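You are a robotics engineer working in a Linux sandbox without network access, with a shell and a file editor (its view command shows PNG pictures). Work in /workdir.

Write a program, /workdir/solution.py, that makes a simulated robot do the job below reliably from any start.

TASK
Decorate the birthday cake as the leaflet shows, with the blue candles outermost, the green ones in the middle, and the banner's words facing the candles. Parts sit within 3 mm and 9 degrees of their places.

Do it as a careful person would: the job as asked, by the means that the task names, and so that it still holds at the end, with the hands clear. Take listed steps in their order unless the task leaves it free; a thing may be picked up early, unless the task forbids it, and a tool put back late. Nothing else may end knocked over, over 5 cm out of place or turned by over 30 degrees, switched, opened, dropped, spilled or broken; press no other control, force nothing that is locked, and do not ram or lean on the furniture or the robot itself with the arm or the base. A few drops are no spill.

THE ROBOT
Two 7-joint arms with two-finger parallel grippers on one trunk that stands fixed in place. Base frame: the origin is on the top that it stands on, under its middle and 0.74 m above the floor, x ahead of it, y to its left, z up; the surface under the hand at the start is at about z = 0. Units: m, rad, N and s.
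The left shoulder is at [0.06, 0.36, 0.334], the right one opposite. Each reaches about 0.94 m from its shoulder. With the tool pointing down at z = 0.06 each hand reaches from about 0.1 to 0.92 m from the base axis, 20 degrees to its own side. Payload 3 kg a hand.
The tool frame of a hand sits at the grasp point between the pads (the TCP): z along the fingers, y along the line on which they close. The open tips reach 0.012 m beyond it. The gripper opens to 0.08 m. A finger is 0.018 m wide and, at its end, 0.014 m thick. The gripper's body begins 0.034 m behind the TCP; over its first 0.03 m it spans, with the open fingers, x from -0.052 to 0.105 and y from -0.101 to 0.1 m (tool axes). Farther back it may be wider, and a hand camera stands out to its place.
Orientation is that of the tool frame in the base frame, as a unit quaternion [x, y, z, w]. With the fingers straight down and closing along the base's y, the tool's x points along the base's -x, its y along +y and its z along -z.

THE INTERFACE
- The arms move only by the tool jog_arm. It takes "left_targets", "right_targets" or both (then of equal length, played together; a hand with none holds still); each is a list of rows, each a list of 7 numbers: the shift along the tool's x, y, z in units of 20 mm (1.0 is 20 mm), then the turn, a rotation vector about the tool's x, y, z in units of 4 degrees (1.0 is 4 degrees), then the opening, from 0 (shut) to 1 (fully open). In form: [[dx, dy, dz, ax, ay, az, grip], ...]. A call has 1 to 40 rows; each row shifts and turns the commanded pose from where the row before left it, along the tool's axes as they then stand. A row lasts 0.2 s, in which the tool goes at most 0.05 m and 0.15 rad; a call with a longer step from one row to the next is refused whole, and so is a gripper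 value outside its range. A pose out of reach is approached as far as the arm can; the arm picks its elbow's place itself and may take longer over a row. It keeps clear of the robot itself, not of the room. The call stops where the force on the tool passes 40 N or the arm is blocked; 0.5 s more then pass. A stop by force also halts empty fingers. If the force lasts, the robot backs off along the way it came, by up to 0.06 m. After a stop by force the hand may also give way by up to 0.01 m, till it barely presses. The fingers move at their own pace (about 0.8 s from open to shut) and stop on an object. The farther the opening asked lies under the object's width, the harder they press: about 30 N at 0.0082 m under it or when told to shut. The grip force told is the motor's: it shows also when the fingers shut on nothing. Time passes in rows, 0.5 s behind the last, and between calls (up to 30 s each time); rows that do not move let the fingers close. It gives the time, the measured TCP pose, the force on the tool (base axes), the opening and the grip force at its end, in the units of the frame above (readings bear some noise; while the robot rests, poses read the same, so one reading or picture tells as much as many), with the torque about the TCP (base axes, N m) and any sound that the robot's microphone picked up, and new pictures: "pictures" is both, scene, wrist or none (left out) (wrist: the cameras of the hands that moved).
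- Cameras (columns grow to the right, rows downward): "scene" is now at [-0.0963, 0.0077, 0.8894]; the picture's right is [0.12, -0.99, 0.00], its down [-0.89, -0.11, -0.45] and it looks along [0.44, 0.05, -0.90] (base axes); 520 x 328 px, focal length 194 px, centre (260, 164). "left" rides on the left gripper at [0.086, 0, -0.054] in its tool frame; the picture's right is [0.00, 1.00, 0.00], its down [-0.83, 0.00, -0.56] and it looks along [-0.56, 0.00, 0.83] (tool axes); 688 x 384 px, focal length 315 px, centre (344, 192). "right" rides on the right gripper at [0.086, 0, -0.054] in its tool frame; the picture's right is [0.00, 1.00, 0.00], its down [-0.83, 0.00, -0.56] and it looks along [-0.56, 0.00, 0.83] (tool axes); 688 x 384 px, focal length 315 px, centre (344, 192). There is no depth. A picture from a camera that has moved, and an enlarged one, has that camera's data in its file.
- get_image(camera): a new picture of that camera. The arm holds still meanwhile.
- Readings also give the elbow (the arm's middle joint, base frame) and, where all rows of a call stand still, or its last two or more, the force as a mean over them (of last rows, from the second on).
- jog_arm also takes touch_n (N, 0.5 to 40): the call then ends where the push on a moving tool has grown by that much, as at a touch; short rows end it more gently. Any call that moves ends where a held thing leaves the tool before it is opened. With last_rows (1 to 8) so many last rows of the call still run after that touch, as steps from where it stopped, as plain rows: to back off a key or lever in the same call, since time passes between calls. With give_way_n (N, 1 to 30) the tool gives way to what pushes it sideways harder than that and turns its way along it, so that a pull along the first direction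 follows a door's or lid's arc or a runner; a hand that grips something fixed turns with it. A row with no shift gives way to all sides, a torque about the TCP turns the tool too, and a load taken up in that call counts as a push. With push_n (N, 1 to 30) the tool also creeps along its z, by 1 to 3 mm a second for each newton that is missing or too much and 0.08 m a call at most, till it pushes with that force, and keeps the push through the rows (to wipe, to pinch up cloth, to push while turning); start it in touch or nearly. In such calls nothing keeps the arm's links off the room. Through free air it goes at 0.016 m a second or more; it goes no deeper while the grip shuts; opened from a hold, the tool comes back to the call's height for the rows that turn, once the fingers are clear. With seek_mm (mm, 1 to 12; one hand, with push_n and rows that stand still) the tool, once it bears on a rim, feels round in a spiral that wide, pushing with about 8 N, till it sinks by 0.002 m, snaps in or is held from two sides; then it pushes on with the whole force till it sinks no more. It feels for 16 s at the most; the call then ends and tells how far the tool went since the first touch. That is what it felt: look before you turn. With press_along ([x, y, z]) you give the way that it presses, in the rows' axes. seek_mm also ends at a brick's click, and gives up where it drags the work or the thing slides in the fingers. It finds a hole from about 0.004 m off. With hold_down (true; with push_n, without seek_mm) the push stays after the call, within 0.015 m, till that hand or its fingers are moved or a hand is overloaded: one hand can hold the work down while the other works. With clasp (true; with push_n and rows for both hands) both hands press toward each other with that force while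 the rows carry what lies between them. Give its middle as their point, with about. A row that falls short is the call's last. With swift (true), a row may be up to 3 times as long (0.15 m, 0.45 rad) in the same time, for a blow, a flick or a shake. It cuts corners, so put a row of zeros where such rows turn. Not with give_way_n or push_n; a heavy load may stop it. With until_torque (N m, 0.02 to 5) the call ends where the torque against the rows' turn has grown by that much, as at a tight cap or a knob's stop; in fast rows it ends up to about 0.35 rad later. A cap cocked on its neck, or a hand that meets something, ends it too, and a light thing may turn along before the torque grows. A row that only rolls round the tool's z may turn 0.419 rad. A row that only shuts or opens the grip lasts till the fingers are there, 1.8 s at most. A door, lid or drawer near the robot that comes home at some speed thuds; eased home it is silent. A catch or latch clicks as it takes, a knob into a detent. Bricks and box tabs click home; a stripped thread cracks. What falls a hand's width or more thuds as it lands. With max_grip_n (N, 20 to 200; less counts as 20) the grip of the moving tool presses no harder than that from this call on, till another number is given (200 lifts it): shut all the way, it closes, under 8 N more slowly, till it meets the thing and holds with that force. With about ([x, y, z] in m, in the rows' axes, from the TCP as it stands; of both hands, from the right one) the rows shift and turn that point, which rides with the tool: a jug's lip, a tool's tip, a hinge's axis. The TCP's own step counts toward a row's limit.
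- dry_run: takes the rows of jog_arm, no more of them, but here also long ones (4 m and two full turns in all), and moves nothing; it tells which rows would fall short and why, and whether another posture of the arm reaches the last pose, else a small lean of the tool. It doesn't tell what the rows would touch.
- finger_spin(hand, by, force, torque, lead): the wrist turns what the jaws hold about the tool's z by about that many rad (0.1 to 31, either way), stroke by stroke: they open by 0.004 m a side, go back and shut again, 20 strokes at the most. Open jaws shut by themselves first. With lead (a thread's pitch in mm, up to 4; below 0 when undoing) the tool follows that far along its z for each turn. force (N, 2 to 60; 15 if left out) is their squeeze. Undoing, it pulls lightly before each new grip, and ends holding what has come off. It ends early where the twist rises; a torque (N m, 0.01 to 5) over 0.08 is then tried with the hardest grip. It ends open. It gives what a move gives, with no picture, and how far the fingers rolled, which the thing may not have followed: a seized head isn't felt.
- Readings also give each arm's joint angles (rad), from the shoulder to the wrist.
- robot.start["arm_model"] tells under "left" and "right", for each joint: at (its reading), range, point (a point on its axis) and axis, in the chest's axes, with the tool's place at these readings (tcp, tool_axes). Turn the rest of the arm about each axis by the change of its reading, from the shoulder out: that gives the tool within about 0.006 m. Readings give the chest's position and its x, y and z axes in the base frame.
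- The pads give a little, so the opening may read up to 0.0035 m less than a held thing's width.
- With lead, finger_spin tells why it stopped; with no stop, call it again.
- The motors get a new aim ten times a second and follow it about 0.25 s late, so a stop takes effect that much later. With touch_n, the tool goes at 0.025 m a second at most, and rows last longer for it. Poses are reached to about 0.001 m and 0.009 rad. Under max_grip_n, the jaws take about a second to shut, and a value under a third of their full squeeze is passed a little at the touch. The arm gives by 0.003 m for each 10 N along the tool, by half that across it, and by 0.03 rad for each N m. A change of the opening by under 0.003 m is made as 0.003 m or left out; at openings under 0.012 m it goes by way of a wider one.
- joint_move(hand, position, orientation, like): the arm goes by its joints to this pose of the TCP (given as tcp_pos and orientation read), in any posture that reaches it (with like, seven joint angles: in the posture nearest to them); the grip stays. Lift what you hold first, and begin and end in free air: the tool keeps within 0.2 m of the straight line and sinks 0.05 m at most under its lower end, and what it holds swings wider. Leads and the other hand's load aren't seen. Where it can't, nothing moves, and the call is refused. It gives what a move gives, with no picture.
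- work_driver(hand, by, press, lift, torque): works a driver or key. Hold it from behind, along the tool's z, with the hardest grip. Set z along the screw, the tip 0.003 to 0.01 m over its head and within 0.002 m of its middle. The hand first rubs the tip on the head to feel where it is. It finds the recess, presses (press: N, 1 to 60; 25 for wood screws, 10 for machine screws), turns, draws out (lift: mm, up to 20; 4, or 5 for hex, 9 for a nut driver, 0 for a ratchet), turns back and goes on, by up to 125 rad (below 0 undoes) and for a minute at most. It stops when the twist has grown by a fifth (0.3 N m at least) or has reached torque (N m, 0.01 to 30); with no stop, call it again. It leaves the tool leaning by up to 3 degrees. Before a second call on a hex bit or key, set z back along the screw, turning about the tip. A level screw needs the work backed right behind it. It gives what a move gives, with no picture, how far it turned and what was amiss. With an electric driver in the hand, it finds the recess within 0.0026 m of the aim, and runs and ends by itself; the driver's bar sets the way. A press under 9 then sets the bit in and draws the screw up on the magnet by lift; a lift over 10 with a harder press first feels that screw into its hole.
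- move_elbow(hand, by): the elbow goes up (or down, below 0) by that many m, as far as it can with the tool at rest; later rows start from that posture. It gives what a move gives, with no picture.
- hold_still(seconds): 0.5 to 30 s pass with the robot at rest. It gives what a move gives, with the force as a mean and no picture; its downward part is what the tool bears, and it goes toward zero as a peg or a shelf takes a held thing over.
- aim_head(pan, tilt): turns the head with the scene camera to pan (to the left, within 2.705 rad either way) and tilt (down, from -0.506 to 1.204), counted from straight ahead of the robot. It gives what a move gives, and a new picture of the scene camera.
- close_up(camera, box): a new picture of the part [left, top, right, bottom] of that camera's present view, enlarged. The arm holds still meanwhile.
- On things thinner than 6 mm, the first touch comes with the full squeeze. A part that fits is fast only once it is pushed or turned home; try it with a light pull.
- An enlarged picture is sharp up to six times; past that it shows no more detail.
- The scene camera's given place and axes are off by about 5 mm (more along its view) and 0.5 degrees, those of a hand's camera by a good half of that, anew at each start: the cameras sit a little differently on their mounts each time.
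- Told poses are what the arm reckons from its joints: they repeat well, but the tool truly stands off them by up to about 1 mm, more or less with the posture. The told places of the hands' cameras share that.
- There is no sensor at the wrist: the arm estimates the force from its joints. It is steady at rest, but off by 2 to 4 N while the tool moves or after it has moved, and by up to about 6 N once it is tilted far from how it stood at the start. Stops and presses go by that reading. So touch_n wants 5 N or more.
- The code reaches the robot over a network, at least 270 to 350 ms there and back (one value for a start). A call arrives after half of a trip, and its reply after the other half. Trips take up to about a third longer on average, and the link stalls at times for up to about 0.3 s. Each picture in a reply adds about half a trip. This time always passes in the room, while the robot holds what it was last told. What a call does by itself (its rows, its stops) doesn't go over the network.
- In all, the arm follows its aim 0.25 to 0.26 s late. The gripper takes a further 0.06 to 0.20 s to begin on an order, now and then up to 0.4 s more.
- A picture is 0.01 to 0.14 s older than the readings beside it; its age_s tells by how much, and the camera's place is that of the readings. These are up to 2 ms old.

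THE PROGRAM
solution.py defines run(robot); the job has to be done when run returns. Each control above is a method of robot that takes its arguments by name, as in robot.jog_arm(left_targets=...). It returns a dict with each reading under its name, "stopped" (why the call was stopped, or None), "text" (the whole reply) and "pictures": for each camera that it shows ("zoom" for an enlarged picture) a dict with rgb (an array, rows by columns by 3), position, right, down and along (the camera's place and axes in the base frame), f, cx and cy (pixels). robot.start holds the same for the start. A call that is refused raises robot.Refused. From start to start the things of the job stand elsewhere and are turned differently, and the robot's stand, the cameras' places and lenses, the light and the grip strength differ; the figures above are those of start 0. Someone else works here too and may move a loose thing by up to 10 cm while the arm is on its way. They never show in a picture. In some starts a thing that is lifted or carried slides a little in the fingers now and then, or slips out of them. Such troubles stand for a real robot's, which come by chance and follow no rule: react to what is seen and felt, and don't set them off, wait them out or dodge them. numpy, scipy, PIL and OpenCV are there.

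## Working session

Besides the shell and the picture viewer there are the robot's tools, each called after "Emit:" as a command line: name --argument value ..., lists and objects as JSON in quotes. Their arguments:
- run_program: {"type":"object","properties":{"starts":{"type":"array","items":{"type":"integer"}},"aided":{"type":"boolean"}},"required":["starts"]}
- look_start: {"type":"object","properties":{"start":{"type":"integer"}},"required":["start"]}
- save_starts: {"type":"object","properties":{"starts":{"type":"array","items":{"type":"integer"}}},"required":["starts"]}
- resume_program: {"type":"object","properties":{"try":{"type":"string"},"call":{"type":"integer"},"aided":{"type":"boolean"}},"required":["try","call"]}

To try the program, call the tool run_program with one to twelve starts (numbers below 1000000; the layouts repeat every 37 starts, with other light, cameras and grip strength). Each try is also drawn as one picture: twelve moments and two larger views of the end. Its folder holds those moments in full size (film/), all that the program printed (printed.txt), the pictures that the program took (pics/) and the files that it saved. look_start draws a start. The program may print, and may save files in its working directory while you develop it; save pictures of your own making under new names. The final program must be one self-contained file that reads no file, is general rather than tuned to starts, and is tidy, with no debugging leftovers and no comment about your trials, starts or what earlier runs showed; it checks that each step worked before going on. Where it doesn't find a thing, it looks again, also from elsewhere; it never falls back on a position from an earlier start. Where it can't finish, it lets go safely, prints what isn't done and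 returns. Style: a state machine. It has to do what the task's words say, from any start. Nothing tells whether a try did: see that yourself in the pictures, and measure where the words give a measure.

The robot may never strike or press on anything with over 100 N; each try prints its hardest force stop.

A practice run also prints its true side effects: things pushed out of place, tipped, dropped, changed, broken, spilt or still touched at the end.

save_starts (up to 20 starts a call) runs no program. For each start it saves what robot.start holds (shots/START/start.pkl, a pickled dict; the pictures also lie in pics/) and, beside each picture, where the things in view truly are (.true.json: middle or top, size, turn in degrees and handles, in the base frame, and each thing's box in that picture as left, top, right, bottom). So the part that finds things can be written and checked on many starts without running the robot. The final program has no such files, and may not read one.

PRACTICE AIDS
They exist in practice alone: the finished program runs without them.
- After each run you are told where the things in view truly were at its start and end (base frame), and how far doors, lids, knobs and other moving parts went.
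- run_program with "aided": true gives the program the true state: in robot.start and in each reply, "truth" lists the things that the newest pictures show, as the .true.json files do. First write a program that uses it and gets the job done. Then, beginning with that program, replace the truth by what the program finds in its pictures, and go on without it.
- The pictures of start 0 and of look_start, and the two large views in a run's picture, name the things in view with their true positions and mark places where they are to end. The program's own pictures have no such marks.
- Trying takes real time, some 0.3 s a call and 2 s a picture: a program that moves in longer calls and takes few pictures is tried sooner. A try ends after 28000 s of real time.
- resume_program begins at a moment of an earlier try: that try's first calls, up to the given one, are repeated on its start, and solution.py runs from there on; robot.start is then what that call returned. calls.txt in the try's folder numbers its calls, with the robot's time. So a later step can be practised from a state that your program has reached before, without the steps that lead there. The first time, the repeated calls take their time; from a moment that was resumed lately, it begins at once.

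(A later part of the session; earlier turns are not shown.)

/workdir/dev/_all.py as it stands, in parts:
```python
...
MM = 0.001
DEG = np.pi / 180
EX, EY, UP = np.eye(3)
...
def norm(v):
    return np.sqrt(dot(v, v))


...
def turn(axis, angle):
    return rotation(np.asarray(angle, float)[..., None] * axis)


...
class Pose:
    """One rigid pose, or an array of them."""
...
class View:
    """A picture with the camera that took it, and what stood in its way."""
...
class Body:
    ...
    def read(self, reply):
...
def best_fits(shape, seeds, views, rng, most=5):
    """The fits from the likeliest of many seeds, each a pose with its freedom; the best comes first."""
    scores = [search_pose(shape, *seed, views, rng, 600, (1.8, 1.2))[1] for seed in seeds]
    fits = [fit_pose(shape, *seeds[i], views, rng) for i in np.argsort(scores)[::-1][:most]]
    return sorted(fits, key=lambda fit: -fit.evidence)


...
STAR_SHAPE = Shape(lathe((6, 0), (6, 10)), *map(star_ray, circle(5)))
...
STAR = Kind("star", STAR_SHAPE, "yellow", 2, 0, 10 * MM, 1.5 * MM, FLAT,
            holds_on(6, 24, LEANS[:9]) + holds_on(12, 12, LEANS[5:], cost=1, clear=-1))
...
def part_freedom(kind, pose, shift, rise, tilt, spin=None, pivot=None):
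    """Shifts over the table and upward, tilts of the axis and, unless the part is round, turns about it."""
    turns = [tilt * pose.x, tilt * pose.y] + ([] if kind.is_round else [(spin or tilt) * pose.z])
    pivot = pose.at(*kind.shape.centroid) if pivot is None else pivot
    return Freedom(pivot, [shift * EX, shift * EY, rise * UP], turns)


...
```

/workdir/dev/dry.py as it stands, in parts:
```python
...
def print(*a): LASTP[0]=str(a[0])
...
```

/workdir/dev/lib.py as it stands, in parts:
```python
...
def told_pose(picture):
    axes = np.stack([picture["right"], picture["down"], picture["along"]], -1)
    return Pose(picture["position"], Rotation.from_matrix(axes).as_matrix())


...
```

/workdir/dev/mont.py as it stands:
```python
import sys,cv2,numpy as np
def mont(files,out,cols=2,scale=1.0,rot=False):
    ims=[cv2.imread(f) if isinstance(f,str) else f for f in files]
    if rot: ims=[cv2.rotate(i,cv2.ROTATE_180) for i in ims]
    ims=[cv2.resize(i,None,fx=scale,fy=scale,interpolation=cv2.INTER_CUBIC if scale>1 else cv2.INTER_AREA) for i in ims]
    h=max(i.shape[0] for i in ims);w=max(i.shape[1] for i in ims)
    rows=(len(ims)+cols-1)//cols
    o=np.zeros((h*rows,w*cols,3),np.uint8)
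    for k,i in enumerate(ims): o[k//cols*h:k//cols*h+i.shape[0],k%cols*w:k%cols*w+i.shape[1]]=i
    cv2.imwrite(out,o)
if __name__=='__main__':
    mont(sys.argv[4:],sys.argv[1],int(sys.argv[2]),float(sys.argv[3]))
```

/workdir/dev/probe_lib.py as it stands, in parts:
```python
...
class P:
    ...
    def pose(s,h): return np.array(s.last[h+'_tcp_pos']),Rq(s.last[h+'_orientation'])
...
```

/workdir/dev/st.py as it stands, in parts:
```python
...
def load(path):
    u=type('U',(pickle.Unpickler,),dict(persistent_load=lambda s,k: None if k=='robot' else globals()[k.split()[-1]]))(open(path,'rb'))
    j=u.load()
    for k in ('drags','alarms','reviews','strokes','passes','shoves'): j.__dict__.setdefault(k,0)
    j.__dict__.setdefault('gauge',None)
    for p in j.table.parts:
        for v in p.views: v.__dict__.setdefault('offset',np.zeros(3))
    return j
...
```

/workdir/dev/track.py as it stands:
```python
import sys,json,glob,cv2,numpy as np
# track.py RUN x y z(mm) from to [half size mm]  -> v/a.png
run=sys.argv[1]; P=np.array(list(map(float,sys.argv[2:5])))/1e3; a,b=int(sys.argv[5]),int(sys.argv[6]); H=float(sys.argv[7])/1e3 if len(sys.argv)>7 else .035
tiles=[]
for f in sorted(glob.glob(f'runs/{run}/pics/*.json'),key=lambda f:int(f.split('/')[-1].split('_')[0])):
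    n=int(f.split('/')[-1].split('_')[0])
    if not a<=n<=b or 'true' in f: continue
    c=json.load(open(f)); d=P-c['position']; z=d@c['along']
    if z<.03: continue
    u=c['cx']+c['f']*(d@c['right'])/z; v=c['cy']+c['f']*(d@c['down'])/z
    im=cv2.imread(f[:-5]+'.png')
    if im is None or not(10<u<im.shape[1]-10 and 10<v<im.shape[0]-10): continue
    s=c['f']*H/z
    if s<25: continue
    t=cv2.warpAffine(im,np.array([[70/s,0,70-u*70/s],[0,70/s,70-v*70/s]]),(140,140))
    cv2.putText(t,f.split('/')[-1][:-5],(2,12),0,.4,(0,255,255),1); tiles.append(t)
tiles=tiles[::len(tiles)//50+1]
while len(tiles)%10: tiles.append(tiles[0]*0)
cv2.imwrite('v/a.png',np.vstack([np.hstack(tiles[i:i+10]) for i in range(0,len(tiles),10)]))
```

```bash
cd /workdir; sed -n 1,233p src/d_body.py; cat dev/lib.py | head -40
```

```text
# ---------------------------------------------------------------- cameras and motion

CAMERA_MOUNT = Pose((0.086, 0, -0.054), np.array([[0, -0.8267, -0.5627], [1, 0, 0], [0, -0.5627, 0.8267]]))
PICTURE_SIZE = np.array([688, 384])
FOCAL_LENGTH = 315
EDGE_BINS = 12
# Colours as the logarithms of red over green and of green over blue.
COLOURS = {"grey": (0, 0), "cream": (0.06, 0.15), "wood": (0.19, 0.35), "brown": (0.53, 0.6),
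           "pink": (0.55, -0.14), "red": (1.25, -0.3), "yellow": (0.25, 0.9), "teal": (-0.45, 0.04),
           "blue": (-0.4, -0.27), "green": (-0.35, 0.6)}


class View:
    """A picture with the camera that took it, and what stood in its way."""

    def __init__(self, pose, f, centre, rgb=None):
        self.pose, self.f, self.centre, self.rgb = pose, f, np.asarray(centre, float), rgb
        self.size = PICTURE_SIZE if rgb is None else np.array(rgb.shape[1::-1])
        self.doubt = 0.8 * MM  # how far the picture may lie off
        self.offset = np.zeros(3)  # by which its place has been corrected
        self.in_way = []  # the robot's own parts that may hide things
        self.screens = []  # things that may hide others
        self.cast = 0.0  # the colour that grey takes on

    def without(self, *things):
        """The same view, for finding these things themselves."""
        view = copy(self)
        view.screens = [screen for screen in self.screens if screen not in things]
        return view

    def shift(self, offset, doubt):
        self.pose, self.offset, self.doubt = self.pose.shifted(offset), self.offset + offset, doubt

    def project(self, points):
        local = (points - self.pose.p) @ self.pose.R
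        return self.centre + self.f * local[..., :2] / np.maximum(local[..., 2:], 1e-3)

    def rays(self, pixels):
        flat = (np.asarray(pixels, float) - self.centre) / self.f
        return unit(np.concatenate([flat, np.ones_like(flat[..., :1])], -1) @ self.pose.R.T)

    def on_level(self, pixels, height):
        """Where the rays through pixels meet a level plane."""
        rays = self.rays(pixels)
        return self.pose.p + rays * ((height - self.pose.p[2]) / np.minimum(rays[..., 2], -1e-3))[..., None]

    def scale_at(self, point):
        """Pixels to the metre."""
        return self.f / max((point - self.pose.p) @ self.pose.z, 0.02)

    def contains(self, pixels, border=0):
        return ((pixels >= border) & (pixels <= self.size - 1 - border)).all(-1)

    def shows(self, points, margin=0.8 * MM):
        seen = self.contains(self.project(points), 2)
        seen[seen] = in_sight(self.in_way + self.screens, points[seen], self.pose.p, margin)
        return seen

    def outline_length(self, thing):
        """How many millimetres of a thing's outline are in sight."""
        return thing.shape.outline(thing.pose, self.without(thing)).lengths.sum()

    def sample(self, image, pixels):
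        if not len(pixels):
            return np.zeros(0)
        flat = np.asarray(pixels, np.float32).reshape(len(pixels), -1, 2)
        values = cv2.remap(image, flat, None, cv2.INTER_LINEAR, borderMode=cv2.BORDER_REPLICATE)
        return values.reshape(pixels.shape[:-1] + image.shape[2:])

    @cached_property
    def logs(self):
        return np.log(cv2.GaussianBlur(self.rgb.astype(np.float32), (0, 0), 0.7 + self.f / 2000) + 6)

    @property
    def chroma(self):
        return self.logs[..., :2] - self.logs[..., 1:]

    @cached_property
    def colour_numbers(self):
        chroma = self.chroma - self.cast
        return np.uint8(np.argmin([norm(chroma - np.float32(colour)) for colour in COLOURS.values()], axis=0))

    def mask(self, colour):
        """Where the picture shows a colour. White is grey that is brighter than what lies round it."""
        if colour == "light":
            return self.logs[..., 1]
        if colour != "white":
            return np.float32(self.colour_numbers == list(COLOURS).index(colour))
        reach = 2 * int(9 * self.f / FOCAL_LENGTH) + 1
        above = cv2.morphologyEx(self.logs[..., 2], cv2.MORPH_TOPHAT, np.ones((reach, reach)))
        ground = cv2.blur(cv2.morphologyEx(self.logs[..., 2], cv2.MORPH_CLOSE, np.ones((5, 5))), (3 * reach, 3 * reach))
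        return self.mask("grey") * (above > 0.3) * (self.logs[..., 2] > ground + 0.1)

    @cached_property
    def tensor(self):
        """The squared colour gradient (xx, xy, yy), in units of the picture's grain."""
        r, g, b = np.moveaxis(np.sqrt(self.rgb.astype(np.float32) + 10), -1, 0)
        tensor = 0
        for channel in (r + g + b, r - g, r + g - 2 * b):
            smooth = cv2.GaussianBlur(channel, (0, 0), 1.3)
            gx, gy = cv2.Sobel(smooth, -1, 1, 0), cv2.Sobel(smooth, -1, 0, 1)
            grain = max(1.48 * np.median(np.abs([gx[::3, ::3], gy[::3, ::3]])), 0.02)
            tensor = tensor + np.stack([gx * gx, gx * gy, gy * gy], -1) / np.float32(grain ** 2)
        return tensor

    @cached_property
    def edge_distance(self):
        """For each bin of directions, the distance in pixels to the nearest edge that runs that way."""
        xx, xy, yy = np.moveaxis(self.tensor, -1, 0)
        angle = np.arctan2(2 * xy, xx - yy) / 2
        strength = 10 * np.sqrt((xx + yy + np.hypot(xx - yy, 2 * xy)) / 2)
        edges = cv2.Canny(np.int16(strength * np.cos(angle)), np.int16(strength * np.sin(angle)),
                          38, 65, L2gradient=True) > 0
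        edges &= strength > 1.2 * cv2.GaussianBlur(strength, (0, 0), 3) + 15
        apart = np.abs(wrap(2 * angle[edges] - circle(EDGE_BINS)[:, None])) / 2
        clear = np.ones((EDGE_BINS,) + edges.shape, np.uint8)
        clear[:, edges] = apart > 15 * DEG
        return np.array([np.minimum(cv2.distanceTransform(c, cv2.DIST_L2, 3), 255) for c in clear], np.uint8)


def in_sight(screens, points, eye, margin):
    """Which of the straight lines from the eye to the points pass all screens."""
    seen = np.ones(len(points), bool)
    for screen in screens:
        seen[seen] = ~screen.hides(points[seen], eye, margin)
    return seen


def as_list(values):
    return [float(v) for v in values]


class Body:
    """The robot's controls, and what is known of its state."""

    def __init__(self, robot):
        self.robot = robot
        self.tool, self.q, self.opening, self.force = {}, {}, {}, {}
        self.read(robot.start)
        self.aim = dict(self.tool)  # the commanded poses
        self.grip = dict(self.opening)  # the commanded openings
        self.mount_error = {hand: Pose() for hand in HANDS}
        self.cast = {hand: 0.0 for hand in HANDS}
        self.refused = []

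    def read(self, reply):
        for hand in HANDS:
            if hand + "_tcp_pos" in reply:
                axes = Rotation.from_quat(reply[hand + "_orientation"]).as_matrix()
                self.tool[hand] = Pose(reply[hand + "_tcp_pos"], axes)
                self.q[hand] = np.array(reply[hand + "_joint angles"])
                self.opening[hand] = round(reply[hand + "_opening"], 4)
                self.force[hand] = np.array(reply[hand + "_contact_force"])

    def jog(self, hand, *targets, speed=0.2, opening=None, **options):
        """Moves along straight lines through the targets. Returns why it stopped early, or None."""
        if opening is not None:
            self.grip[hand] = opening
        grip = float(np.clip(self.grip[hand] / FULL_OPENING, 0, 1))
        poses = [self.aim[hand]]
        for target in targets or poses[:1]:
            distance, angle = poses[-1].gap_to(target)
            count = int(max(distance / min(0.2 * speed, 0.048), angle / 0.12)) + 1
            line = poses[-1].toward(target, np.arange(1, count + 1) / count)
            poses += [line[i] for i in range(count)]
        steps = [a.inverse() @ b for a, b in zip(poses, poses[1:])]
        rows = [as_list([*s.p / 0.02, *rotation_vector(s.R) / (4 * DEG), grip]) for s in steps]
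        for first in range(0, len(rows), 40):
            reply = self.robot.jog_arm(**{hand + "_targets": rows[first:first + 40]}, **options)
            self.read(reply)
            self.aim[hand] = poses[min(first + 40, len(rows))]
            if reply["stopped"]:
                self.aim[hand] = self.tool[hand]
                return reply["stopped"]
        return None

    def joint_move(self, hand, q, splits=3):
        """Goes straight to a posture; a move that is refused as a whole is made in pieces. Returns its success."""
        target = tool_pose(hand, q)
        try:
            reply = self.robot.joint_move(hand=hand, position=as_list(target.p), like=as_list(q),
                                          orientation=as_list(Rotation.from_matrix(target.R).as_quat()))
        except self.robot.Refused:
            if not splits:
                self.refused.append((hand, q))
                return False
            return all(self.joint_move(hand, piece, splits - 1) for piece in ((self.q[hand] + q) / 2, q))
        self.read(reply)
        self.aim[hand] = self.tool[hand] if reply["stopped"] else target
        if reply["stopped"]:
            raise Trouble(f"the {hand} arm was stopped on its way: {reply['stopped']}")
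        return True

    def view_from(self, hand, picture):
        """The picture's own axes are fresher than the last reading; its place is taken from that reading."""
        axes = np.stack([picture["right"], picture["down"], picture["along"]], -1)
        self.tool[hand] = Pose(self.tool[hand].p, Rotation.from_matrix(axes).as_matrix() @ CAMERA_MOUNT.R.T)
        centre = np.array([picture["cx"], picture["cy"]]) - 0.5
        view = View(self.camera(hand), picture["f"], centre, picture["rgb"])
        view.cast = self.cast[hand]
        return view

    def camera(self, hand):
        return self.tool[hand] @ CAMERA_MOUNT @ self.mount_error[hand]

    def picture(self, hand, box=None):
        if box is None:
            return self.view_from(hand, self.robot.get_image(camera=hand)["pictures"][hand])
        reply = self.robot.close_up(camera=hand, box=[int(round(v)) for v in box])
        return self.view_from(hand, reply["pictures"]["zoom"])

    def close_up(self, hand, points, margin):
        """An enlarged picture of the hand's camera that takes in the points and a margin round them."""
        view, size = View(self.camera(hand), FOCAL_LENGTH, PICTURE_SIZE / 2), PICTURE_SIZE
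        points = np.atleast_2d(points)
        pixels = view.project(points)
        low, high = pixels.min(0), pixels.max(0)
        share = ((high - low + 2 * margin * view.scale_at(points.mean(0))) / size).max()
        half = np.clip(share, 1 / 6, 1) * size / 2
        middle = np.clip((low + high) / 2, half, size - half)
        return self.picture(hand, [*(middle - half), *(middle + half)])


def view_poses(target, eyes, rng, spread=0.7):
    """Tool poses that put the hand's camera at the eyes, with the target somewhere in its clear field."""
    count = len(eyes)
    ray = unit(np.stack([rng.uniform(-0.9, 0.9, count) * spread, rng.uniform(-0.6, 0.3, count) * spread,
                         np.ones(count)], -1))
    sight = unit(target - eyes)
    axes = turn(sight, rng.uniform(-np.pi, np.pi, count)) @ swing(ray, sight)
    return Pose(eyes, axes) @ CAMERA_MOUNT.inverse()


import glob,os
_src=''.join(open(f).read() for f in sorted(glob.glob('/workdir/src/*.py')))
open('/workdir/dev/_all.py','w').write(_src)
exec(compile(_src,'/workdir/dev/_all.py','exec'))
import pickle,json,time
np.set_printoptions(suppress=True,linewidth=170,precision=4)
import sys; sys.path.insert(0,'/workdir/dev')
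from mont import mont
def recs(run,tag=None):
    out=[]
    for f in sorted(glob.glob(run+'/rec*.pkl')):
        d=pickle.load(open(f,'rb')); d['file']=f
        if tag is None or d['tag']==tag or (tag.endswith('*') and d['tag'].startswith(tag[:-1])): out.append(d)
    return out
def rview(d,err=None):
    p=d['picture']; return View(told_pose(p)@(err or Pose()),p['f'],np.array([p['cx'],p['cy']])-.5,p['rgb'])
def bgr(rgb,g=1.0): return np.clip(rgb[:,:,::-1]*g,0,255).astype(np.uint8).copy()
def pview(run,name):
    d=pickle.load(open(f'{run}/{name}.pkl','rb')); p=list(d['pictures'].values())[0]
    return View(told_pose(p),p['f'],np.array([p['cx'],p['cy']])-.5,p['rgb']),{t['name']:t for t in d['truth']}
def draw(im,view,shape,pose,shift=0,col=(0,255,0)):
    o=shape.outline(pose,view)
    for u,v in view.project(pose.to_world(o.points))+shift: cv2.circle(im,(int(u*8),int(v*8)),8,col,-1,cv2.LINE_AA,3)
    return im
def edge_image(view):
    return view.edge_distance.min(0)==0
def told_pose(picture):
    axes = np.stack([picture["right"], picture["down"], picture["along"]], -1)
    return Pose(picture["position"], Rotation.from_matrix(axes).as_matrix())


def survey(s):
    out=pickle.load(open(f'/workdir/runs/007_start{s}/survey.pkl','rb')); T={}
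    for d in out:
        d['view']=View(Pose(d['p'],d['R']),d['f'],d['c'],d['rgb']); d['tviews']=[View(Pose(d['p'],d['R']),*t) for t in d['tiles']]
        for t in d['truth']: T[(t['name'],tuple(t['centre']))]=t
    return out,list(T.values())
SURVEYED=[0, 3, 4, 6, 8, 9, 11, 13, 16, 17, 18, 19]
```

```bash
cd /workdir; cat > dev/t_star.py <<'E'
exec(open('/workdir/dev/lib.py').read())
rng=np.random.default_rng(0)
def fv(run,n):
    c=json.load(open(f'runs/{run}/pics/{n}.json')); im=cv2.imread(f'runs/{run}/pics/{n}.png')[:,:,::-1]
    v=View(told_pose(c),c['f'],np.array([c['cx'],c['cy']])-.5,im); v.doubt=3*MM; return v
for n in '389_zoom 390_zoom 428_right 774_left 776_zoom 805_right 807_zoom 868_left 870_zoom 871_zoom'.split():
    v=fv('018_start51',n)
    seeds=[]
    for y in np.arange(0,180,15):
        p=Pose((.446,-.132,.187),turn(UP,y*DEG)); seeds.append((p,part_freedom(STAR,p,1*MM,1*MM,2*DEG,8*DEG,p.p)))
    f=best_fits(STAR_SHAPE,seeds,[v],rng,4)
    print(n,[(round(a.pose.yaw/DEG%180),round(a.quality,2)) for a in f])
E
python dev/t_star.py; sed -n 425,430p runs/018_start51/calls.txt | cut -c1-200; head -5 runs/018_start51/calls.txt | cut -c1-200
```

```text
389_zoom [(90, np.float64(0.76)), (90, np.float64(0.76)), (90, np.float64(0.76)), (90, np.float64(0.75))]
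390_zoom [(88, np.float64(0.74)), (89, np.float64(0.74)), (88, np.float64(0.73)), (115, np.float64(0.53))]
428_right [(86, np.float64(0.45)), (83, np.float64(0.44)), (90, np.float64(0.44)), (82, np.float64(0.45))]
774_left [(121, np.float64(0.68)), (121, np.float64(0.66)), (121, np.float64(0.67)), (155, np.float64(0.49))]
776_zoom [(121, np.float64(0.67)), (121, np.float64(0.67)), (155, np.float64(0.5)), (144, np.float64(0.46))]
805_right [(119, np.float64(0.71)), (128, np.float64(0.5)), (127, np.float64(0.5)), (145, np.float64(0.33))]
807_zoom [(126, np.float64(0.41)), (125, np.float64(0.42)), (116, np.float64(0.41)), (138, np.float64(0.37))]
868_left [(113, np.float64(0.75)), (112, np.float64(0.74)), (113, np.float64(0.75)), (111, np.float64(0.73))]
870_zoom [(110, np.float64(0.4)), (146, np.float64(0.38)), (174, np.float64(0.35)), (27, np.float64(0.32))]
871_zoom [(114, np.float64(0.62)), (119, np.float64(0.45)), (120, np.float64(0.42)), (120, np.float64(0.42))]
425 921.9 s joint_move
426 922.3 s get_image
427 923.0 s get_image
428 923.6 s close_up
429 924.2 s close_up
430 926.8 s jog_arm
1 1.3 s jog_arm
2 3.0 s jog_arm
3 5.0 s joint_move
4 6.2 s jog_arm
5 6.6 s close_up
```

```bash
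cd /workdir; for s in 39 42 43 44 51 53; do echo "--- $s"; grep -E "fit_seated (star|banner)|truth.*(star|banner')" runs/018_start$s/log.txt | cut -c1-220; done; ls runs/018_start39/film | head -20
```

```text
--- 39
  fit#86 fit_seated banner q=0.76 sup=[0.76, 0.76] seen=[195, 221] strain=3.1 d=[-0.3 -0.7  1. ] rot=0.0 at=[286.9 -86.8 166.4] tilt=0.7
  truth [('birthday banner', [288.0, -89.0, 167.0], 0, 176.0)] mine [286.9 -86.8 166.4]
  fit#95 fit_seated star q=0.76 sup=[0.76, 0.76] seen=[123, 154] strain=1.8 d=[-0.4  0.6 -1.9] rot=0.0 at=[347.6 -92.2 204.4] tilt=1.7
  fit#105 fit_seated star q=0.72 sup=[0.76, 0.7] seen=[121, 151] strain=1.9 d=[-0.2 -0.2 -2.4] rot=0.0 at=[227.1 -84.4 203.7] tilt=0.0
  fit#261 fit_seated banner q=0.79 sup=[0.79] seen=[139] strain=1.7 d=[-0.8 -0.4 -1.2] rot=0.0 at=[286.1 -87.2 165.3] tilt=0.7
  fit#262 fit_seated star q=0.66 sup=[0.66] seen=[133] strain=1.0 d=[-0.1  0.  -0.3] rot=1.0 at=[347.5 -92.2 204.1] tilt=0.6
  fit#263 fit_seated star q=0.69 sup=[0.69] seen=[127] strain=1.0 d=[ 0.2 -0.1  1.2] rot=1.6 at=[227.3 -84.6 204.9] tilt=1.7
--- 42
  fit#96 fit_seated banner q=0.75 sup=[0.6, 0.79] seen=[56, 217] strain=5.1 d=[ 0.8 -1.5  0.2] rot=1.6 at=[ 259.4 -258.7  166.1] tilt=3.0
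  fit#128 fit_seated star q=0.52 sup=[0.32, 0.65] seen=[87, 130] strain=4.5 d=[ 2.  -0.6 -2.1] rot=0.0 at=[ 264.4 -317.   203.6] tilt=2.7
  fit#129 fit_seated star q=0.55 sup=[0.34, 0.54, 0.67] seen=[86, 131, 151] strain=4.8 d=[ 2.1 -0.5 -2. ] rot=0.0 at=[ 264.5 -316.9  203.7] tilt=1.7
  truth [('gold star', [269.0, -316.0, 205.0], 1, -80.0)] mine [ 264.5 -316.9  203.7]
  fit#147 fit_seated star q=0.59 sup=[0.66, 0.53] seen=[121, 119] strain=4.6 d=[ 2.6  0.5 -1.4] rot=12.4 at=[ 255.3 -197.4  205.1] tilt=9.2
  fit#155 fit_seated star q=0.68 sup=[0.79, 0.59] seen=[117, 149] strain=2.2 d=[-0.3 -0.5 -1.8] rot=0.0 at=[ 254.1 -196.9  204.7] tilt=1.2
  truth [('gold star', [255.0, -196.0, 205.0], 1, -83.0)] mine [ 254.1 -196.9  204.7]
  fit#320 fit_seated banner q=0.84 sup=[0.84] seen=[288] strain=2.5 d=[-2.8 -1.1 -2.8] rot=4.8 at=[ 256.6 -259.8  163.4] tilt=8.5
  fit#321 fit_seated star q=0.74 sup=[0.74] seen=[147] strain=2.9 d=[ 0.5 -0.6 -2.4] rot=0.0 at=[ 265.  -317.5  201.3] tilt=2.0
  fit#322 fit_seated star q=0.66 sup=[0.66] seen=[136] strain=1.8 d=[-0.4 -0.2 -4. ] rot=0.0 at=[ 253.7 -197.1  200.7] tilt=1.5
--- 43
  fit#113 fit_seated banner q=0.76 sup=[0.66, 0.84] seen=[174, 213] strain=2.8 d=[ 0.1 -0.5 -0.6] rot=0.0 at=[ 412.4 -340.1  164.4] tilt=0.7
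  truth [('birthday banner', [413.0, -337.0, 167.0], 1, -86.0)] mine [ 412.4 -340.1  164.4]
  fit#139 fit_seated star q=0.72 sup=[0.73, 0.71] seen=[132, 143] strain=2.1 d=[-1.2  0.4 -1.3] rot=0.0 at=[ 409.  -277.   204.8] tilt=0.4
  fit#148 fit_seated star q=0.69 sup=[0.69, 0.7] seen=[128, 147] strain=2.1 d=[-0.4  0.  -2.6] rot=2.9 at=[ 413.8 -398.1  202.9] tilt=0.3
  fit#359 fit_seated banner q=0.80 sup=[0.8] seen=[304] strain=3.8 d=[-1.3  1.9 -2.1] rot=1.5 at=[ 412.1 -338.7  162.4] tilt=1.7
  fit#360 fit_seated star q=0.61 sup=[0.61] seen=[127] strain=1.9 d=[-0.3  0.5 -2.9] rot=0.0 at=[ 409.  -276.9  201.9] tilt=0.3
  fit#361 fit_seated star q=0.65 sup=[0.65] seen=[144] strain=2.8 d=[-0.9  0.6 -2.4] rot=2.8 at=[ 414.8 -397.9  200.4] tilt=0.6
--- 44
  fit#93 fit_seated banner q=0.68 sup=[0.58, 0.75] seen=[162, 241] strain=3.2 d=[-0.3 -0.5  0.4] rot=0.0 at=[317.    0.9 166. ] tilt=0.6
  truth [('birthday banner', [318.0, -1.0, 167.0], 0, -3.0)] mine [317.    0.9 166. ]
  fit#103 fit_seated star q=0.67 sup=[0.69, 0.66] seen=[123, 154] strain=2.9 d=[ 0.  -0.3 -2.6] rot=0.0 at=[258.1   3.4 203.6] tilt=0.7
  fit#116 fit_seated star q=0.67 sup=[0.73, 0.61] seen=[131, 136] strain=2.0 d=[ 0.4 -0.1 -1.8] rot=0.0 at=[377.2  -4.1 205.1] tilt=0.1
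  fit#263 fit_seated banner q=0.89 sup=[0.89] seen=[187] strain=1.7 d=[-0.8 -0.6 -3.4] rot=0.0 at=[316.2   0.3 162.7] tilt=1.5
  fit#264 fit_seated star q=0.71 sup=[0.71] seen=[145] strain=0.9 d=[ 0.  -0.2  0.4] rot=0.0 at=[258.1   3.2 203.9] tilt=0.3
  fit#265 fit_seated star q=0.62 sup=[0.62] seen=[133] strain=0.8 d=[ 0.1 -0.1 -0.8] rot=0.0 at=[377.3  -4.2 204.3] tilt=0.3
--- 51
  fit#103 fit_seated banner q=0.73 sup=[0.64, 0.79] seen=[177, 240] strain=3.3 d=[0.4 0.6 0.3] rot=1.1 at=[447.7 -67.7 165.8] tilt=1.9
  truth [('birthday banner', [447.0, -69.0, 167.0], 0, -90.0)] mine [447.7 -67.7 165.8]
  fit#113 fit_seated star q=0.63 sup=[0.7, 0.55] seen=[126, 127] strain=3.5 d=[-2.2  0.  -2.7] rot=0.0 at=[445.   -7.9 204. ] tilt=0.5
  fit#122 fit_seated star q=0.70 sup=[0.74, 0.67] seen=[129, 151] strain=2.1 d=[-1.   0.2 -3.5] rot=0.0 at=[ 444.4 -131.   203.5] tilt=0.8
  truth [('gold star', [446.0, -132.0, 205.0], 1, 90.0)] mine [ 444.4 -131.   203.5]
  fit#261 fit_seated banner q=0.76 sup=[0.76] seen=[216] strain=2.7 d=[-1.8  0.3  1.8] rot=3.6 at=[445.8 -67.4 167.6] tilt=2.1
  fit#262 fit_seated star q=0.59 sup=[0.59] seen=[122] strain=2.3 d=[0.6 0.7 2.6] rot=4.4 at=[445.6  -7.1 206.6] tilt=3.2
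  fit#263 fit_seated star q=0.40 sup=[0.4] seen=[133] strain=3.8 d=[0.1 0.5 2.7] rot=5.3 at=[ 444.5 -130.6  206.3] tilt=4.8
  fit#277 fit_seated star q=0.30 sup=[0.3] seen=[162] strain=5.0 d=[ 0.2  1.7 -0.3] rot=7.5 at=[ 444.6 -129.4  203.3] tilt=6.8
  fit#279 fit_seated star q=0.18 sup=[0.18] seen=[120] strain=2.2 d=[ 0.7 -0.3 -1.3] rot=6.1 at=[ 445.1 -131.3  202.2] tilt=5.0
  fit#280 fit_seated star q=0.41 sup=[0.41] seen=[142] strain=3.5 d=[0.6 1.  5.5] rot=5.2 at=[ 445.  -130.   209.1] tilt=3.1
  fit#281 fit_seated star q=0.19 sup=[0.19] seen=[118] strain=2.0 d=[ 0.4  0.2 -2.2] rot=1.0 at=[ 444.8 -130.8  201.4] tilt=1.1
--- 53
  fit#81 fit_seated banner q=0.76 sup=[0.65, 0.81] seen=[145, 299] strain=3.8 d=[ 0.3  0.7 -0.5] rot=0.4 at=[415.4  53.8 165.7] tilt=1.9
  fit#91 fit_seated star q=0.69 sup=[0.78, 0.62] seen=[132, 144] strain=1.9 d=[-0.3  0.8 -1.7] rot=0.0 at=[421.5 114.  204.9] tilt=1.2
  truth [('gold star', [422.0, 113.0, 205.0], 1, -95.0)] mine [421.5 114.  204.9]
  fit#101 fit_seated star q=0.77 sup=[0.77, 0.77] seen=[131, 151] strain=1.6 d=[ 0.3  0.2 -1.6] rot=0.0 at=[411.3  -6.3 205. ] tilt=1.0
  fit#249 fit_seated banner q=0.83 sup=[0.83] seen=[162] strain=1.0 d=[-0.2  0.   0.6] rot=0.0 at=[415.3  53.9 166.3] tilt=2.6
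  fit#250 fit_seated star q=0.62 sup=[0.62] seen=[123] strain=0.7 d=[ 0.   0.1 -0.7] rot=1.9 at=[421.6 114.1 204.1] tilt=2.1
  fit#251 fit_seated star q=0.69 sup=[0.69] seen=[124] strain=1.1 d=[ 0.2 -0.2 -0.8] rot=2.5 at=[411.5  -6.5 204.2] tilt=3.4
00_0s.png
01_51s.png
02_104s.png
03_155s.png
04_248s.png
05_406s.png
06_636s.png
07_833s.png
08_1036s.png
09_1213s.png
10_1499s.png
11_1777s.png
```

```bash
cd /workdir; python - <<'E'
import re,numpy as np
for l in open('runs/018_start51/log.txt'):
    m=re.match(r'\s+\[(\d+)\] move (\w+) \[(.*?)\]',l)
    if m and 344<int(m[1])<720:
        p=np.array(m[3].split(),float); d=np.linalg.norm(p-(446,-132,205))
        if d<130: print(round(d),l.strip())
    if 'stopped' in l or 'SOUND' in l or 'blocked' in l: print(l[:200])
E
python dev/track.py 018_start51 446 -132 205 426 776 60
```

```text
115 [377] move right [419.7 -80.5 304.2] dq=0.03 open=15.9
44 [378] move right [ 407.  -134.8  224.1] dq=0.01 open=15.9
122 [425] move right [ 441.3 -232.2  134.7] dq=0.00 open=16.2
67 [473] move right [ 447.4 -188.4  169.3] dq=0.03 open=16.2
125 [522] move left [330.7 -88.7 186.2] dq=0.00 open=13.0
99 [584] move left [ 349.5 -120.2  185.7] dq=0.03 open=13.0
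87 [599] move left [ 361.4 -128.1  225.2] dq=0.03 open=24.1
72 [649] move left [ 375.9 -144.2  214.4] dq=0.03 open=12.8
68 [650] move left [ 380.8 -139.5  187.6] dq=0.04 open=12.8
106 [666] move left [ 377.6 -204.7  170.2] dq=0.02 open=23.8
101 [680] move right [ 380.2 -192.6  157.2] dq=0.05 open=16.2
116 [710] move left [ 343.3 -182.2  225.7] dq=0.02 open=7.2
59 [712] move right [ 420.8 -180.4  182.4] dq=0.01 open=16.2
```

View /workdir/runs/018_start51/pics/428_right.png

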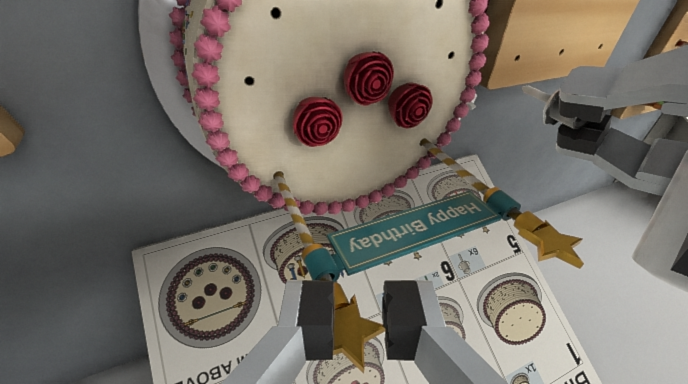

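```bash
cd /workdir; cat src/c_space.py
```

```text
# ---------------------------------------------------------------- free space

def with_radius(points, radius):
    return np.column_stack([points, np.broadcast_to(radius, len(points))])


def moved_balls(pose, balls):
    return with_radius(pose.to_world(balls[:, :3]), balls[:, 3])


# Balls round the right arm's links: link, centre in the link's frame, radius. The left arm is its mirror image.
ARM_BALLS = np.array([
    (0, 0, 0, -.12, .065), (0, 0, 0, -.18, .065), (0, 0, -.08, 0, .06), (0, 0, -.03, 0, .06),
    (1, 0, 0, .03, .06), (1, 0, 0, .08, .06), (1, 0, -.12, 0, .065), (1, 0, -.17, 0, .065),
    (2, 0, 0, -.06, .06), (2, 0, 0, -.1, .065), (2, .08, .06, 0, .06), (2, .08, .02, 0, .06),
    (3, 0, 0, .02, .06), (3, 0, 0, .06, .06), (3, -.08, .095, 0, .065), (3, -.08, .06, 0, .06),
    (4, 0, 0, -.22, .065), (4, 0, .05, -.18, .055), (4, 0, .08, -.13, .04), (4, 0, .09, -.08, .04),
    (4, 0, .035, 0, .06), (4, 0, .08, 0, .06),
    (5, 0, 0, 0, .058), (5, .085, .035, 0, .055), (5, .085, -.01, 0, .055), (5, .04, .01, 0, .055),
    (5, .088, .055, 0, .05)])
IS_LIMB = np.arange(len(ARM_BALLS)) >= 6  # the first two balls make up the column, the next four the shoulder
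COLUMN = with_radius(np.array([0, -0.06, -0.12, -0.18])[:, None] * UP, (0.075, 0.063, 0.063, 0.063))  # as seen from the shoulder
SHOULDER_ROOM = 0.125  # that the shoulder may take up as it turns
# Boxes round the hand without its fingers: lower and upper corner in the tool's frame.
HAND_BOXES = MM * np.array([
    ((-22, -103, -58), (22, 103, -31)), ((-33, -105, -112), (33, 105, -58)),
    ((-53, -19, -84), (-28, 19, -43)), ((67, -16, -86), (108, 16, -47)),
    ((25, -8, -99), (72, 8, -64)), ((-48, -48, -170), (48, 48, -108)),
    ((-26, -103, -152), (26, 103, -110))])


def hand_boxes(opening):
    g = opening / 2 / MM
    finger = MM * np.array([((-9, g, -6), (9, g + 14.5, 8)), ((-6, g, 8), (6, g + 14.5, 12)),
                            ((-10.5, g + 5, -34), (10.5, g + 26, -9))])
    twin = finger.copy()
    twin[:, :, 1] = -finger[:, ::-1, 1]
    return np.concatenate([finger, twin, HAND_BOXES])


def box_distance(points, low, high):
    beyond = np.maximum(low - points, points - high)
    x, y, z = beyond[..., 0], beyond[..., 1], beyond[..., 2]
    outside = np.sqrt(np.maximum(x, 0) ** 2 + np.maximum(y, 0) ** 2 + np.maximum(z, 0) ** 2)
    return outside + np.minimum(np.maximum(np.maximum(x, y), z), 0)


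def hand_distance(points, opening):
    """From points in the tool's frame to the hand."""
    return np.min([box_distance(points, *box) for box in hand_boxes(opening)], axis=0)


def box_edges(boxes, step):
    """Points along the edges of boxes."""
    points = []
    for low, high in boxes:
        counts = np.ceil((high - low) / step).astype(int) + 1
        lattice = np.stack(grid(*map(np.linspace, low, high, counts)), -1)
        points.append(lattice[(np.isclose(lattice, low) | np.isclose(lattice, high)).sum(1) >= 2])
    return np.concatenate(points)


HAND_EDGES = box_edges(HAND_BOXES, 0.035)


@cache
def hand_points(opening):
    fingers = hand_boxes(opening)[:6]
    return np.concatenate([box_edges(fingers[[0, 3]], 0.01), box_edges(fingers[[1, 2, 4, 5]], 0.015), HAND_EDGES])


def arm_balls(hand, q):
    links = link_poses(hand, q)
    index, mirror = ARM_BALLS[:, 0].astype(int), -SIDE[hand]
    centres = ARM_BALLS[:, 1:4] * np.where(index[:, None] % 2, (1, 1, mirror), (1, mirror, 1))
    return links.p[..., index, :] + (links.R[..., index, :, :] @ centres[..., None])[..., 0]


NO_BALLS = np.zeros((0, 4))


@dataclass
class Space:
    """What one arm has to keep clear of."""
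    low: np.ndarray  # the free room's corners
    high: np.ndarray
    drums: list = field(default_factory=list)  # x, y, radius and top of upright cylinders
    boxes: list = field(default_factory=list)  # pose, lower and upper corner
    balls: np.ndarray = field(default_factory=NO_BALLS.copy)
    refused: list = field(default_factory=list)  # hands with postures that the robot would not go to

    def with_arm(self, hand, q, opening, load=NO_BALLS):
        tool = tool_pose(hand, q)
        balls = [self.balls, with_radius(arm_balls(hand, q), ARM_BALLS[:, 4] + 0.01 * IS_LIMB),
                 with_radius(tool.to_world(hand_points(opening)), 0), moved_balls(tool, load)]
        boxes = self.boxes + [(tool, *box) for box in hand_boxes(opening)]
        return replace(self, boxes=boxes, balls=np.concatenate(balls))

    def solid_distance(self, points):
        distance = np.minimum(points - self.low, self.high - points).min(-1)
        for x, y, radius, top in self.drums:
            side = np.hypot(points[..., 0] - x, points[..., 1] - y) - radius
            over = points[..., 2] - top
            outside = np.hypot(np.maximum(side, 0), np.maximum(over, 0))
            distance = np.minimum(distance, outside + np.minimum(np.maximum(side, over), 0))
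        for pose, low, high in self.boxes:
            near = norm(points - pose.at(*(low + high) / 2)) < norm(high - low) / 2 + 0.11
            local = (points[near] - pose.p) @ pose.R
            distance[near] = np.minimum(distance[near], box_distance(local, low, high))
        return distance

    def distance(self, points):
        distance = self.solid_distance(points)
        batch = 1 + 10 ** 6 // (1 + distance.size)
        for first in range(0, len(self.balls), batch):
            centres, radius = self.balls[first:first + batch, :3], self.balls[first:first + batch, 3]
            square = dot(points, points)[..., None] - 2 * points @ centres.T + dot(centres, centres)
            distance = np.minimum(distance, (np.sqrt(np.maximum(square, 0)) - radius).min(-1))
        return distance

    def hand_clearance(self, tools, opening, load=NO_BALLS):
        """For an array of tool poses; clearances above 4 cm are not told apart."""
        clearance = np.minimum(self.solid_distance(tools.to_world(hand_points(opening))).min(-1), 0.04)
        balls = self.balls[box_distance(self.balls[:, :3], tools.p.min(0), tools.p.max(0)) < 0.25 + self.balls[:, 3]]
        local = tools.to_local(balls[:, :3])
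        radius = np.broadcast_to(balls[:, 3], local.shape[:-1])
        near = norm(local + 0.07 * UP) < 0.18 + radius
        to_balls = np.ones(near.shape)
        to_balls[near] = hand_distance(local[near], opening) - radius[near]
        clearance = np.minimum(clearance, to_balls.min(-1, initial=1))
        if len(load):
            carried = self.distance(tools.to_world(load[:, :3])) - load[:, 3]
            clearance = np.minimum(clearance, carried.min(-1))
        return clearance

    def arm_gaps(self, hand, q, opening):
        """For an array of postures, the gaps to the room, the robot, refused postures and the other shoulder's sweep."""
        balls, radius, tool = arm_balls(hand, q), ARM_BALLS[:, 4], tool_pose(hand, q)
        column = SHOULDER[OTHER[hand]] + COLUMN[:, :3]
        to_column = np.minimum((norm(balls[:, :, None] - column) - radius[:, None]).min(1),
                               hand_distance(tool.to_local(column), opening))
        own = [(norm(balls[:, :8, None] - balls[:, None, 20:]) - radius[:8, None] - radius[20:]).min(-1) - 0.005,
               hand_distance(tool.to_local(balls[:, :20]), opening) - radius[:20], to_column - COLUMN[:, 3]]
        refused = [0.2 * np.abs(q - bad)[:, :6].max(-1) - 0.04 for arm, bad in self.refused if arm == hand]
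        return np.array([(self.distance(balls[:, 2:]) - (radius + np.where(IS_LIMB, 0.005, -0.025))[2:]).min(-1),
                         np.concatenate(own, -1).min(-1), np.min([np.ones(len(q)), *refused], axis=0),
                         to_column[:, 0] - SHOULDER_ROOM])

    def gaps(self, hand, q, opening, load=NO_BALLS):
        """The hand's clearance, and those of the arm's gaps that have to be kept."""
        return np.vstack([self.hand_clearance(tool_pose(hand, q), opening, load), self.arm_gaps(hand, q, opening)[:3]])


def open_space():
    return Space(np.full(3, -9.0), np.full(3, 9.0))


# ---------------------------------------------------------------- planning

TWISTS = DEG * np.arange(-100, 101, 20)
JOINT_ROOM = 0.07
TRAVEL_CLEARANCE = 0.02


@dataclass
class Posture:
    """One candidate of a search, with the joint angles at each of its stations."""
    index: int
    q: np.ndarray
    cost: float


def strain_of(hand, q):
    """How awkward postures are."""
    limits, straight_wrist = np.maximum(0.3 - joint_room(q), 0), np.maximum(0.6 - q[..., 5], 0)
    twisted = 0.04 * q[..., 0] ** 2 + 0.1 * q[..., 4] ** 2
    return 12 * limits ** 2 + 4 * straight_wrist ** 2 + 0.5 * elbow_swivel(hand, q) ** 2 + twisted


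def least_strain(hand, tools):
    """For each tool pose the strain of the arm's easiest posture; infinite when out of reach."""
    q = np.array([joints_for(hand, tools, twist) for twist in TWISTS[1::2]])
    return np.where(joint_room(q) > JOINT_ROOM, strain_of(hand, q), np.inf).min(0)


def sweep_clearance(space, stations, opening):
    """The hand's least clearance at the stations and halfway between them."""
    halves = [Pose((a.p + b.p) / 2, a.R) for a, b in zip(stations, stations[1:])]
    return np.min([space.hand_clearance(tools, opening) for tools in [*stations, *halves]], axis=0)


def postures(space, hand, stations, opening, cost=0.0, near=None, groups=None, least=0.5 * MM, most=8):
    """The cheapest candidates, one of each group, that the arm can take through all stations with one twist.

    Each station is an array of tool poses, with one entry for each candidate.
    """
    count = len(stations[0].p)
    groups = np.arange(count) if groups is None else groups
    index, twist = grid(np.nonzero(np.isfinite(np.broadcast_to(cost, count)))[0], TWISTS)
    q = np.zeros((len(index), 0, 7))
    for station in stations:
        q = np.concatenate([q, joints_for(hand, station[index], twist)[:, None]], 1)
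        keep = (joint_room(q[:, -1]) > JOINT_ROOM) & (np.abs(q[:, -1, 3:] - q[:, 0, 3:]).max(-1) < 1.3)
        index, twist, q = index[keep], twist[keep], q[keep]
    cost = np.broadcast_to(cost, count)[index] + strain_of(hand, q).max(-1)
    if near is not None:
        cost = cost + 0.15 * np.abs(q[:, 0] - near).max(-1)
    clearance, to_beat = np.full(count, np.inf), np.full(groups.max() + 1, np.inf)
    found, waiting = {}, np.argsort(cost)
    while len(waiting):
        batch, waiting = waiting[:150], waiting[150:]
        fresh = np.unique(index[batch][np.isinf(clearance[index[batch]])])
        if len(fresh):
            clearance[fresh] = sweep_clearance(space, [station[fresh] for station in stations], opening)
        batch = batch[clearance[index[batch]] > least]
        if len(batch):
            gaps = space.arm_gaps(hand, q[batch].reshape(-1, 7), opening).reshape(4, len(batch), -1).min(-1)
            for i, gap, to_shoulder in zip(batch, gaps[:3].min(0), gaps[3]):
                total = cost[i] + crowding(clearance[index[i]]) + max(1 - gap / 0.04, 0) ** 2
                total += max(1.5 - to_shoulder / 0.02, 0)
                if gap > max(least, 0.005) and total < to_beat[groups[index[i]]]:
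                    to_beat[groups[index[i]]] = total
                    found[groups[index[i]]] = Posture(index[i], q[i], total)
        limit = np.minimum(to_beat, np.sort(to_beat)[:most].max())[groups[index[waiting]]]
        known = clearance[index[waiting]]
        waiting = waiting[(known > least) & (cost[waiting] + crowding(known) < limit)]
    return sorted(found.values(), key=lambda posture: posture.cost)[:most]


def crowding(clearance):
    return 0.5 * np.maximum(1 - clearance / 0.015, 0) ** 2 + 1.5 * np.maximum(1 - clearance / 0.003, 0)


def pieces(hand, start, goal):
    """Postures on a joint move, so close together that the tool keeps near the straight lines between them."""
    path = tool_pose(hand, np.linspace(start, goal, 15)).p
    chord = np.linspace(path[0], path[-1], len(path))
    if norm(path - chord).max() < 0.15 and path[:, 2].min() > chord[:, 2].min() - 0.035:
        return [goal]
    return pieces(hand, start, (start + goal) / 2) + pieces(hand, (start + goal) / 2, goal)


def via_postures(hand, start, goal, rng, count=90):
    """Random postures beside a joint move: with the tool drawn up, back and outward, or just shaken."""
    between = start + np.clip(rng.uniform(-0.3, 1.3, (count, 1)), 0, 1) * (goal - start)
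    spread = np.linspace(0.02, 0.2, count)[:, None]
    tools, (up, back, out) = tool_pose(hand, between), rng.uniform(0, 1.3, (3, count, 1)) ** 2
    away = up * UP - back * tools.z + out * SIDE[hand] * EY + 0.4 * rng.normal(size=(count, 3))
    drawn = joints_for(hand, tools.shifted(spread * away), twist_of(hand, between) * rng.uniform(0.3, 1.2, count))
    vias = np.concatenate([drawn, between + rng.normal(size=(count, 7)) * spread * 2.5])
    return vias[joint_room(vias) > JOINT_ROOM]


def find_route(spaces, hand, start, goal, opening, load, rng):
    """Postures that lead from start to goal in straight joint moves, or None.

    Near its ends a route may have less than the usual clearance, but only of the sort that is short there.
    """
    def gaps(q):
        return np.concatenate([space.gaps(hand, q, opening, load) for space in spaces])

    ends = np.array([start, goal])
    end_points, end_gaps = tool_pose(hand, ends).p, gaps(ends).T[..., None] - MM

    def is_clear(q):
        away = norm(tool_pose(hand, q).p - end_points[:, None])[:, None]
        need = np.maximum(end_gaps + 0.1 * away, np.minimum(end_gaps + 0.5 * away, 2 * MM))
        return (gaps(q) >= np.minimum(need.min(0), TRAVEL_CLEARANCE)).all(0)

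    def is_open(a, b):
        q = np.linspace(a, b, 3 + int(np.abs((b - a) * [2, 2, 2, 2, 1, 1, 0.5]).max() / 0.05))
        return is_clear(q[::5]).all() and is_clear(q).all()

    def grow(tree, via):
        """Adds a path to the via to a list of paths, from their root or from the nearest one's end."""
        for i in sorted({0, np.argmin([norm(path[-1] - via) for path in tree])}):
            if is_open(tree[i][-1], via):
                tree.append(tree[i] + [via])
                return tree[-1]
        return None

    def shortened(path):
        last = next((i for i in range(len(path) - 1, 1, -1) if is_open(path[0], path[i])), 1)
        return [path[last], *shortened(path[last:])] if len(path) > 1 else []

    if is_open(start, goal):
        return [goal]
    trees = [[start]], [[goal]]
    for _ in range(3):
        vias = via_postures(hand, *(tree[rng.integers(len(tree))][-1] for tree in trees), rng)
        vias = vias[is_clear(vias)] if len(vias) else vias
        for via in sorted(vias, key=lambda q: norm(q - start) + norm(q - goal))[:50]:
            out, back = (grow(tree, via) for tree in trees)
            if out and back:
                return shortened(out + back[-2::-1])
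    return None
```

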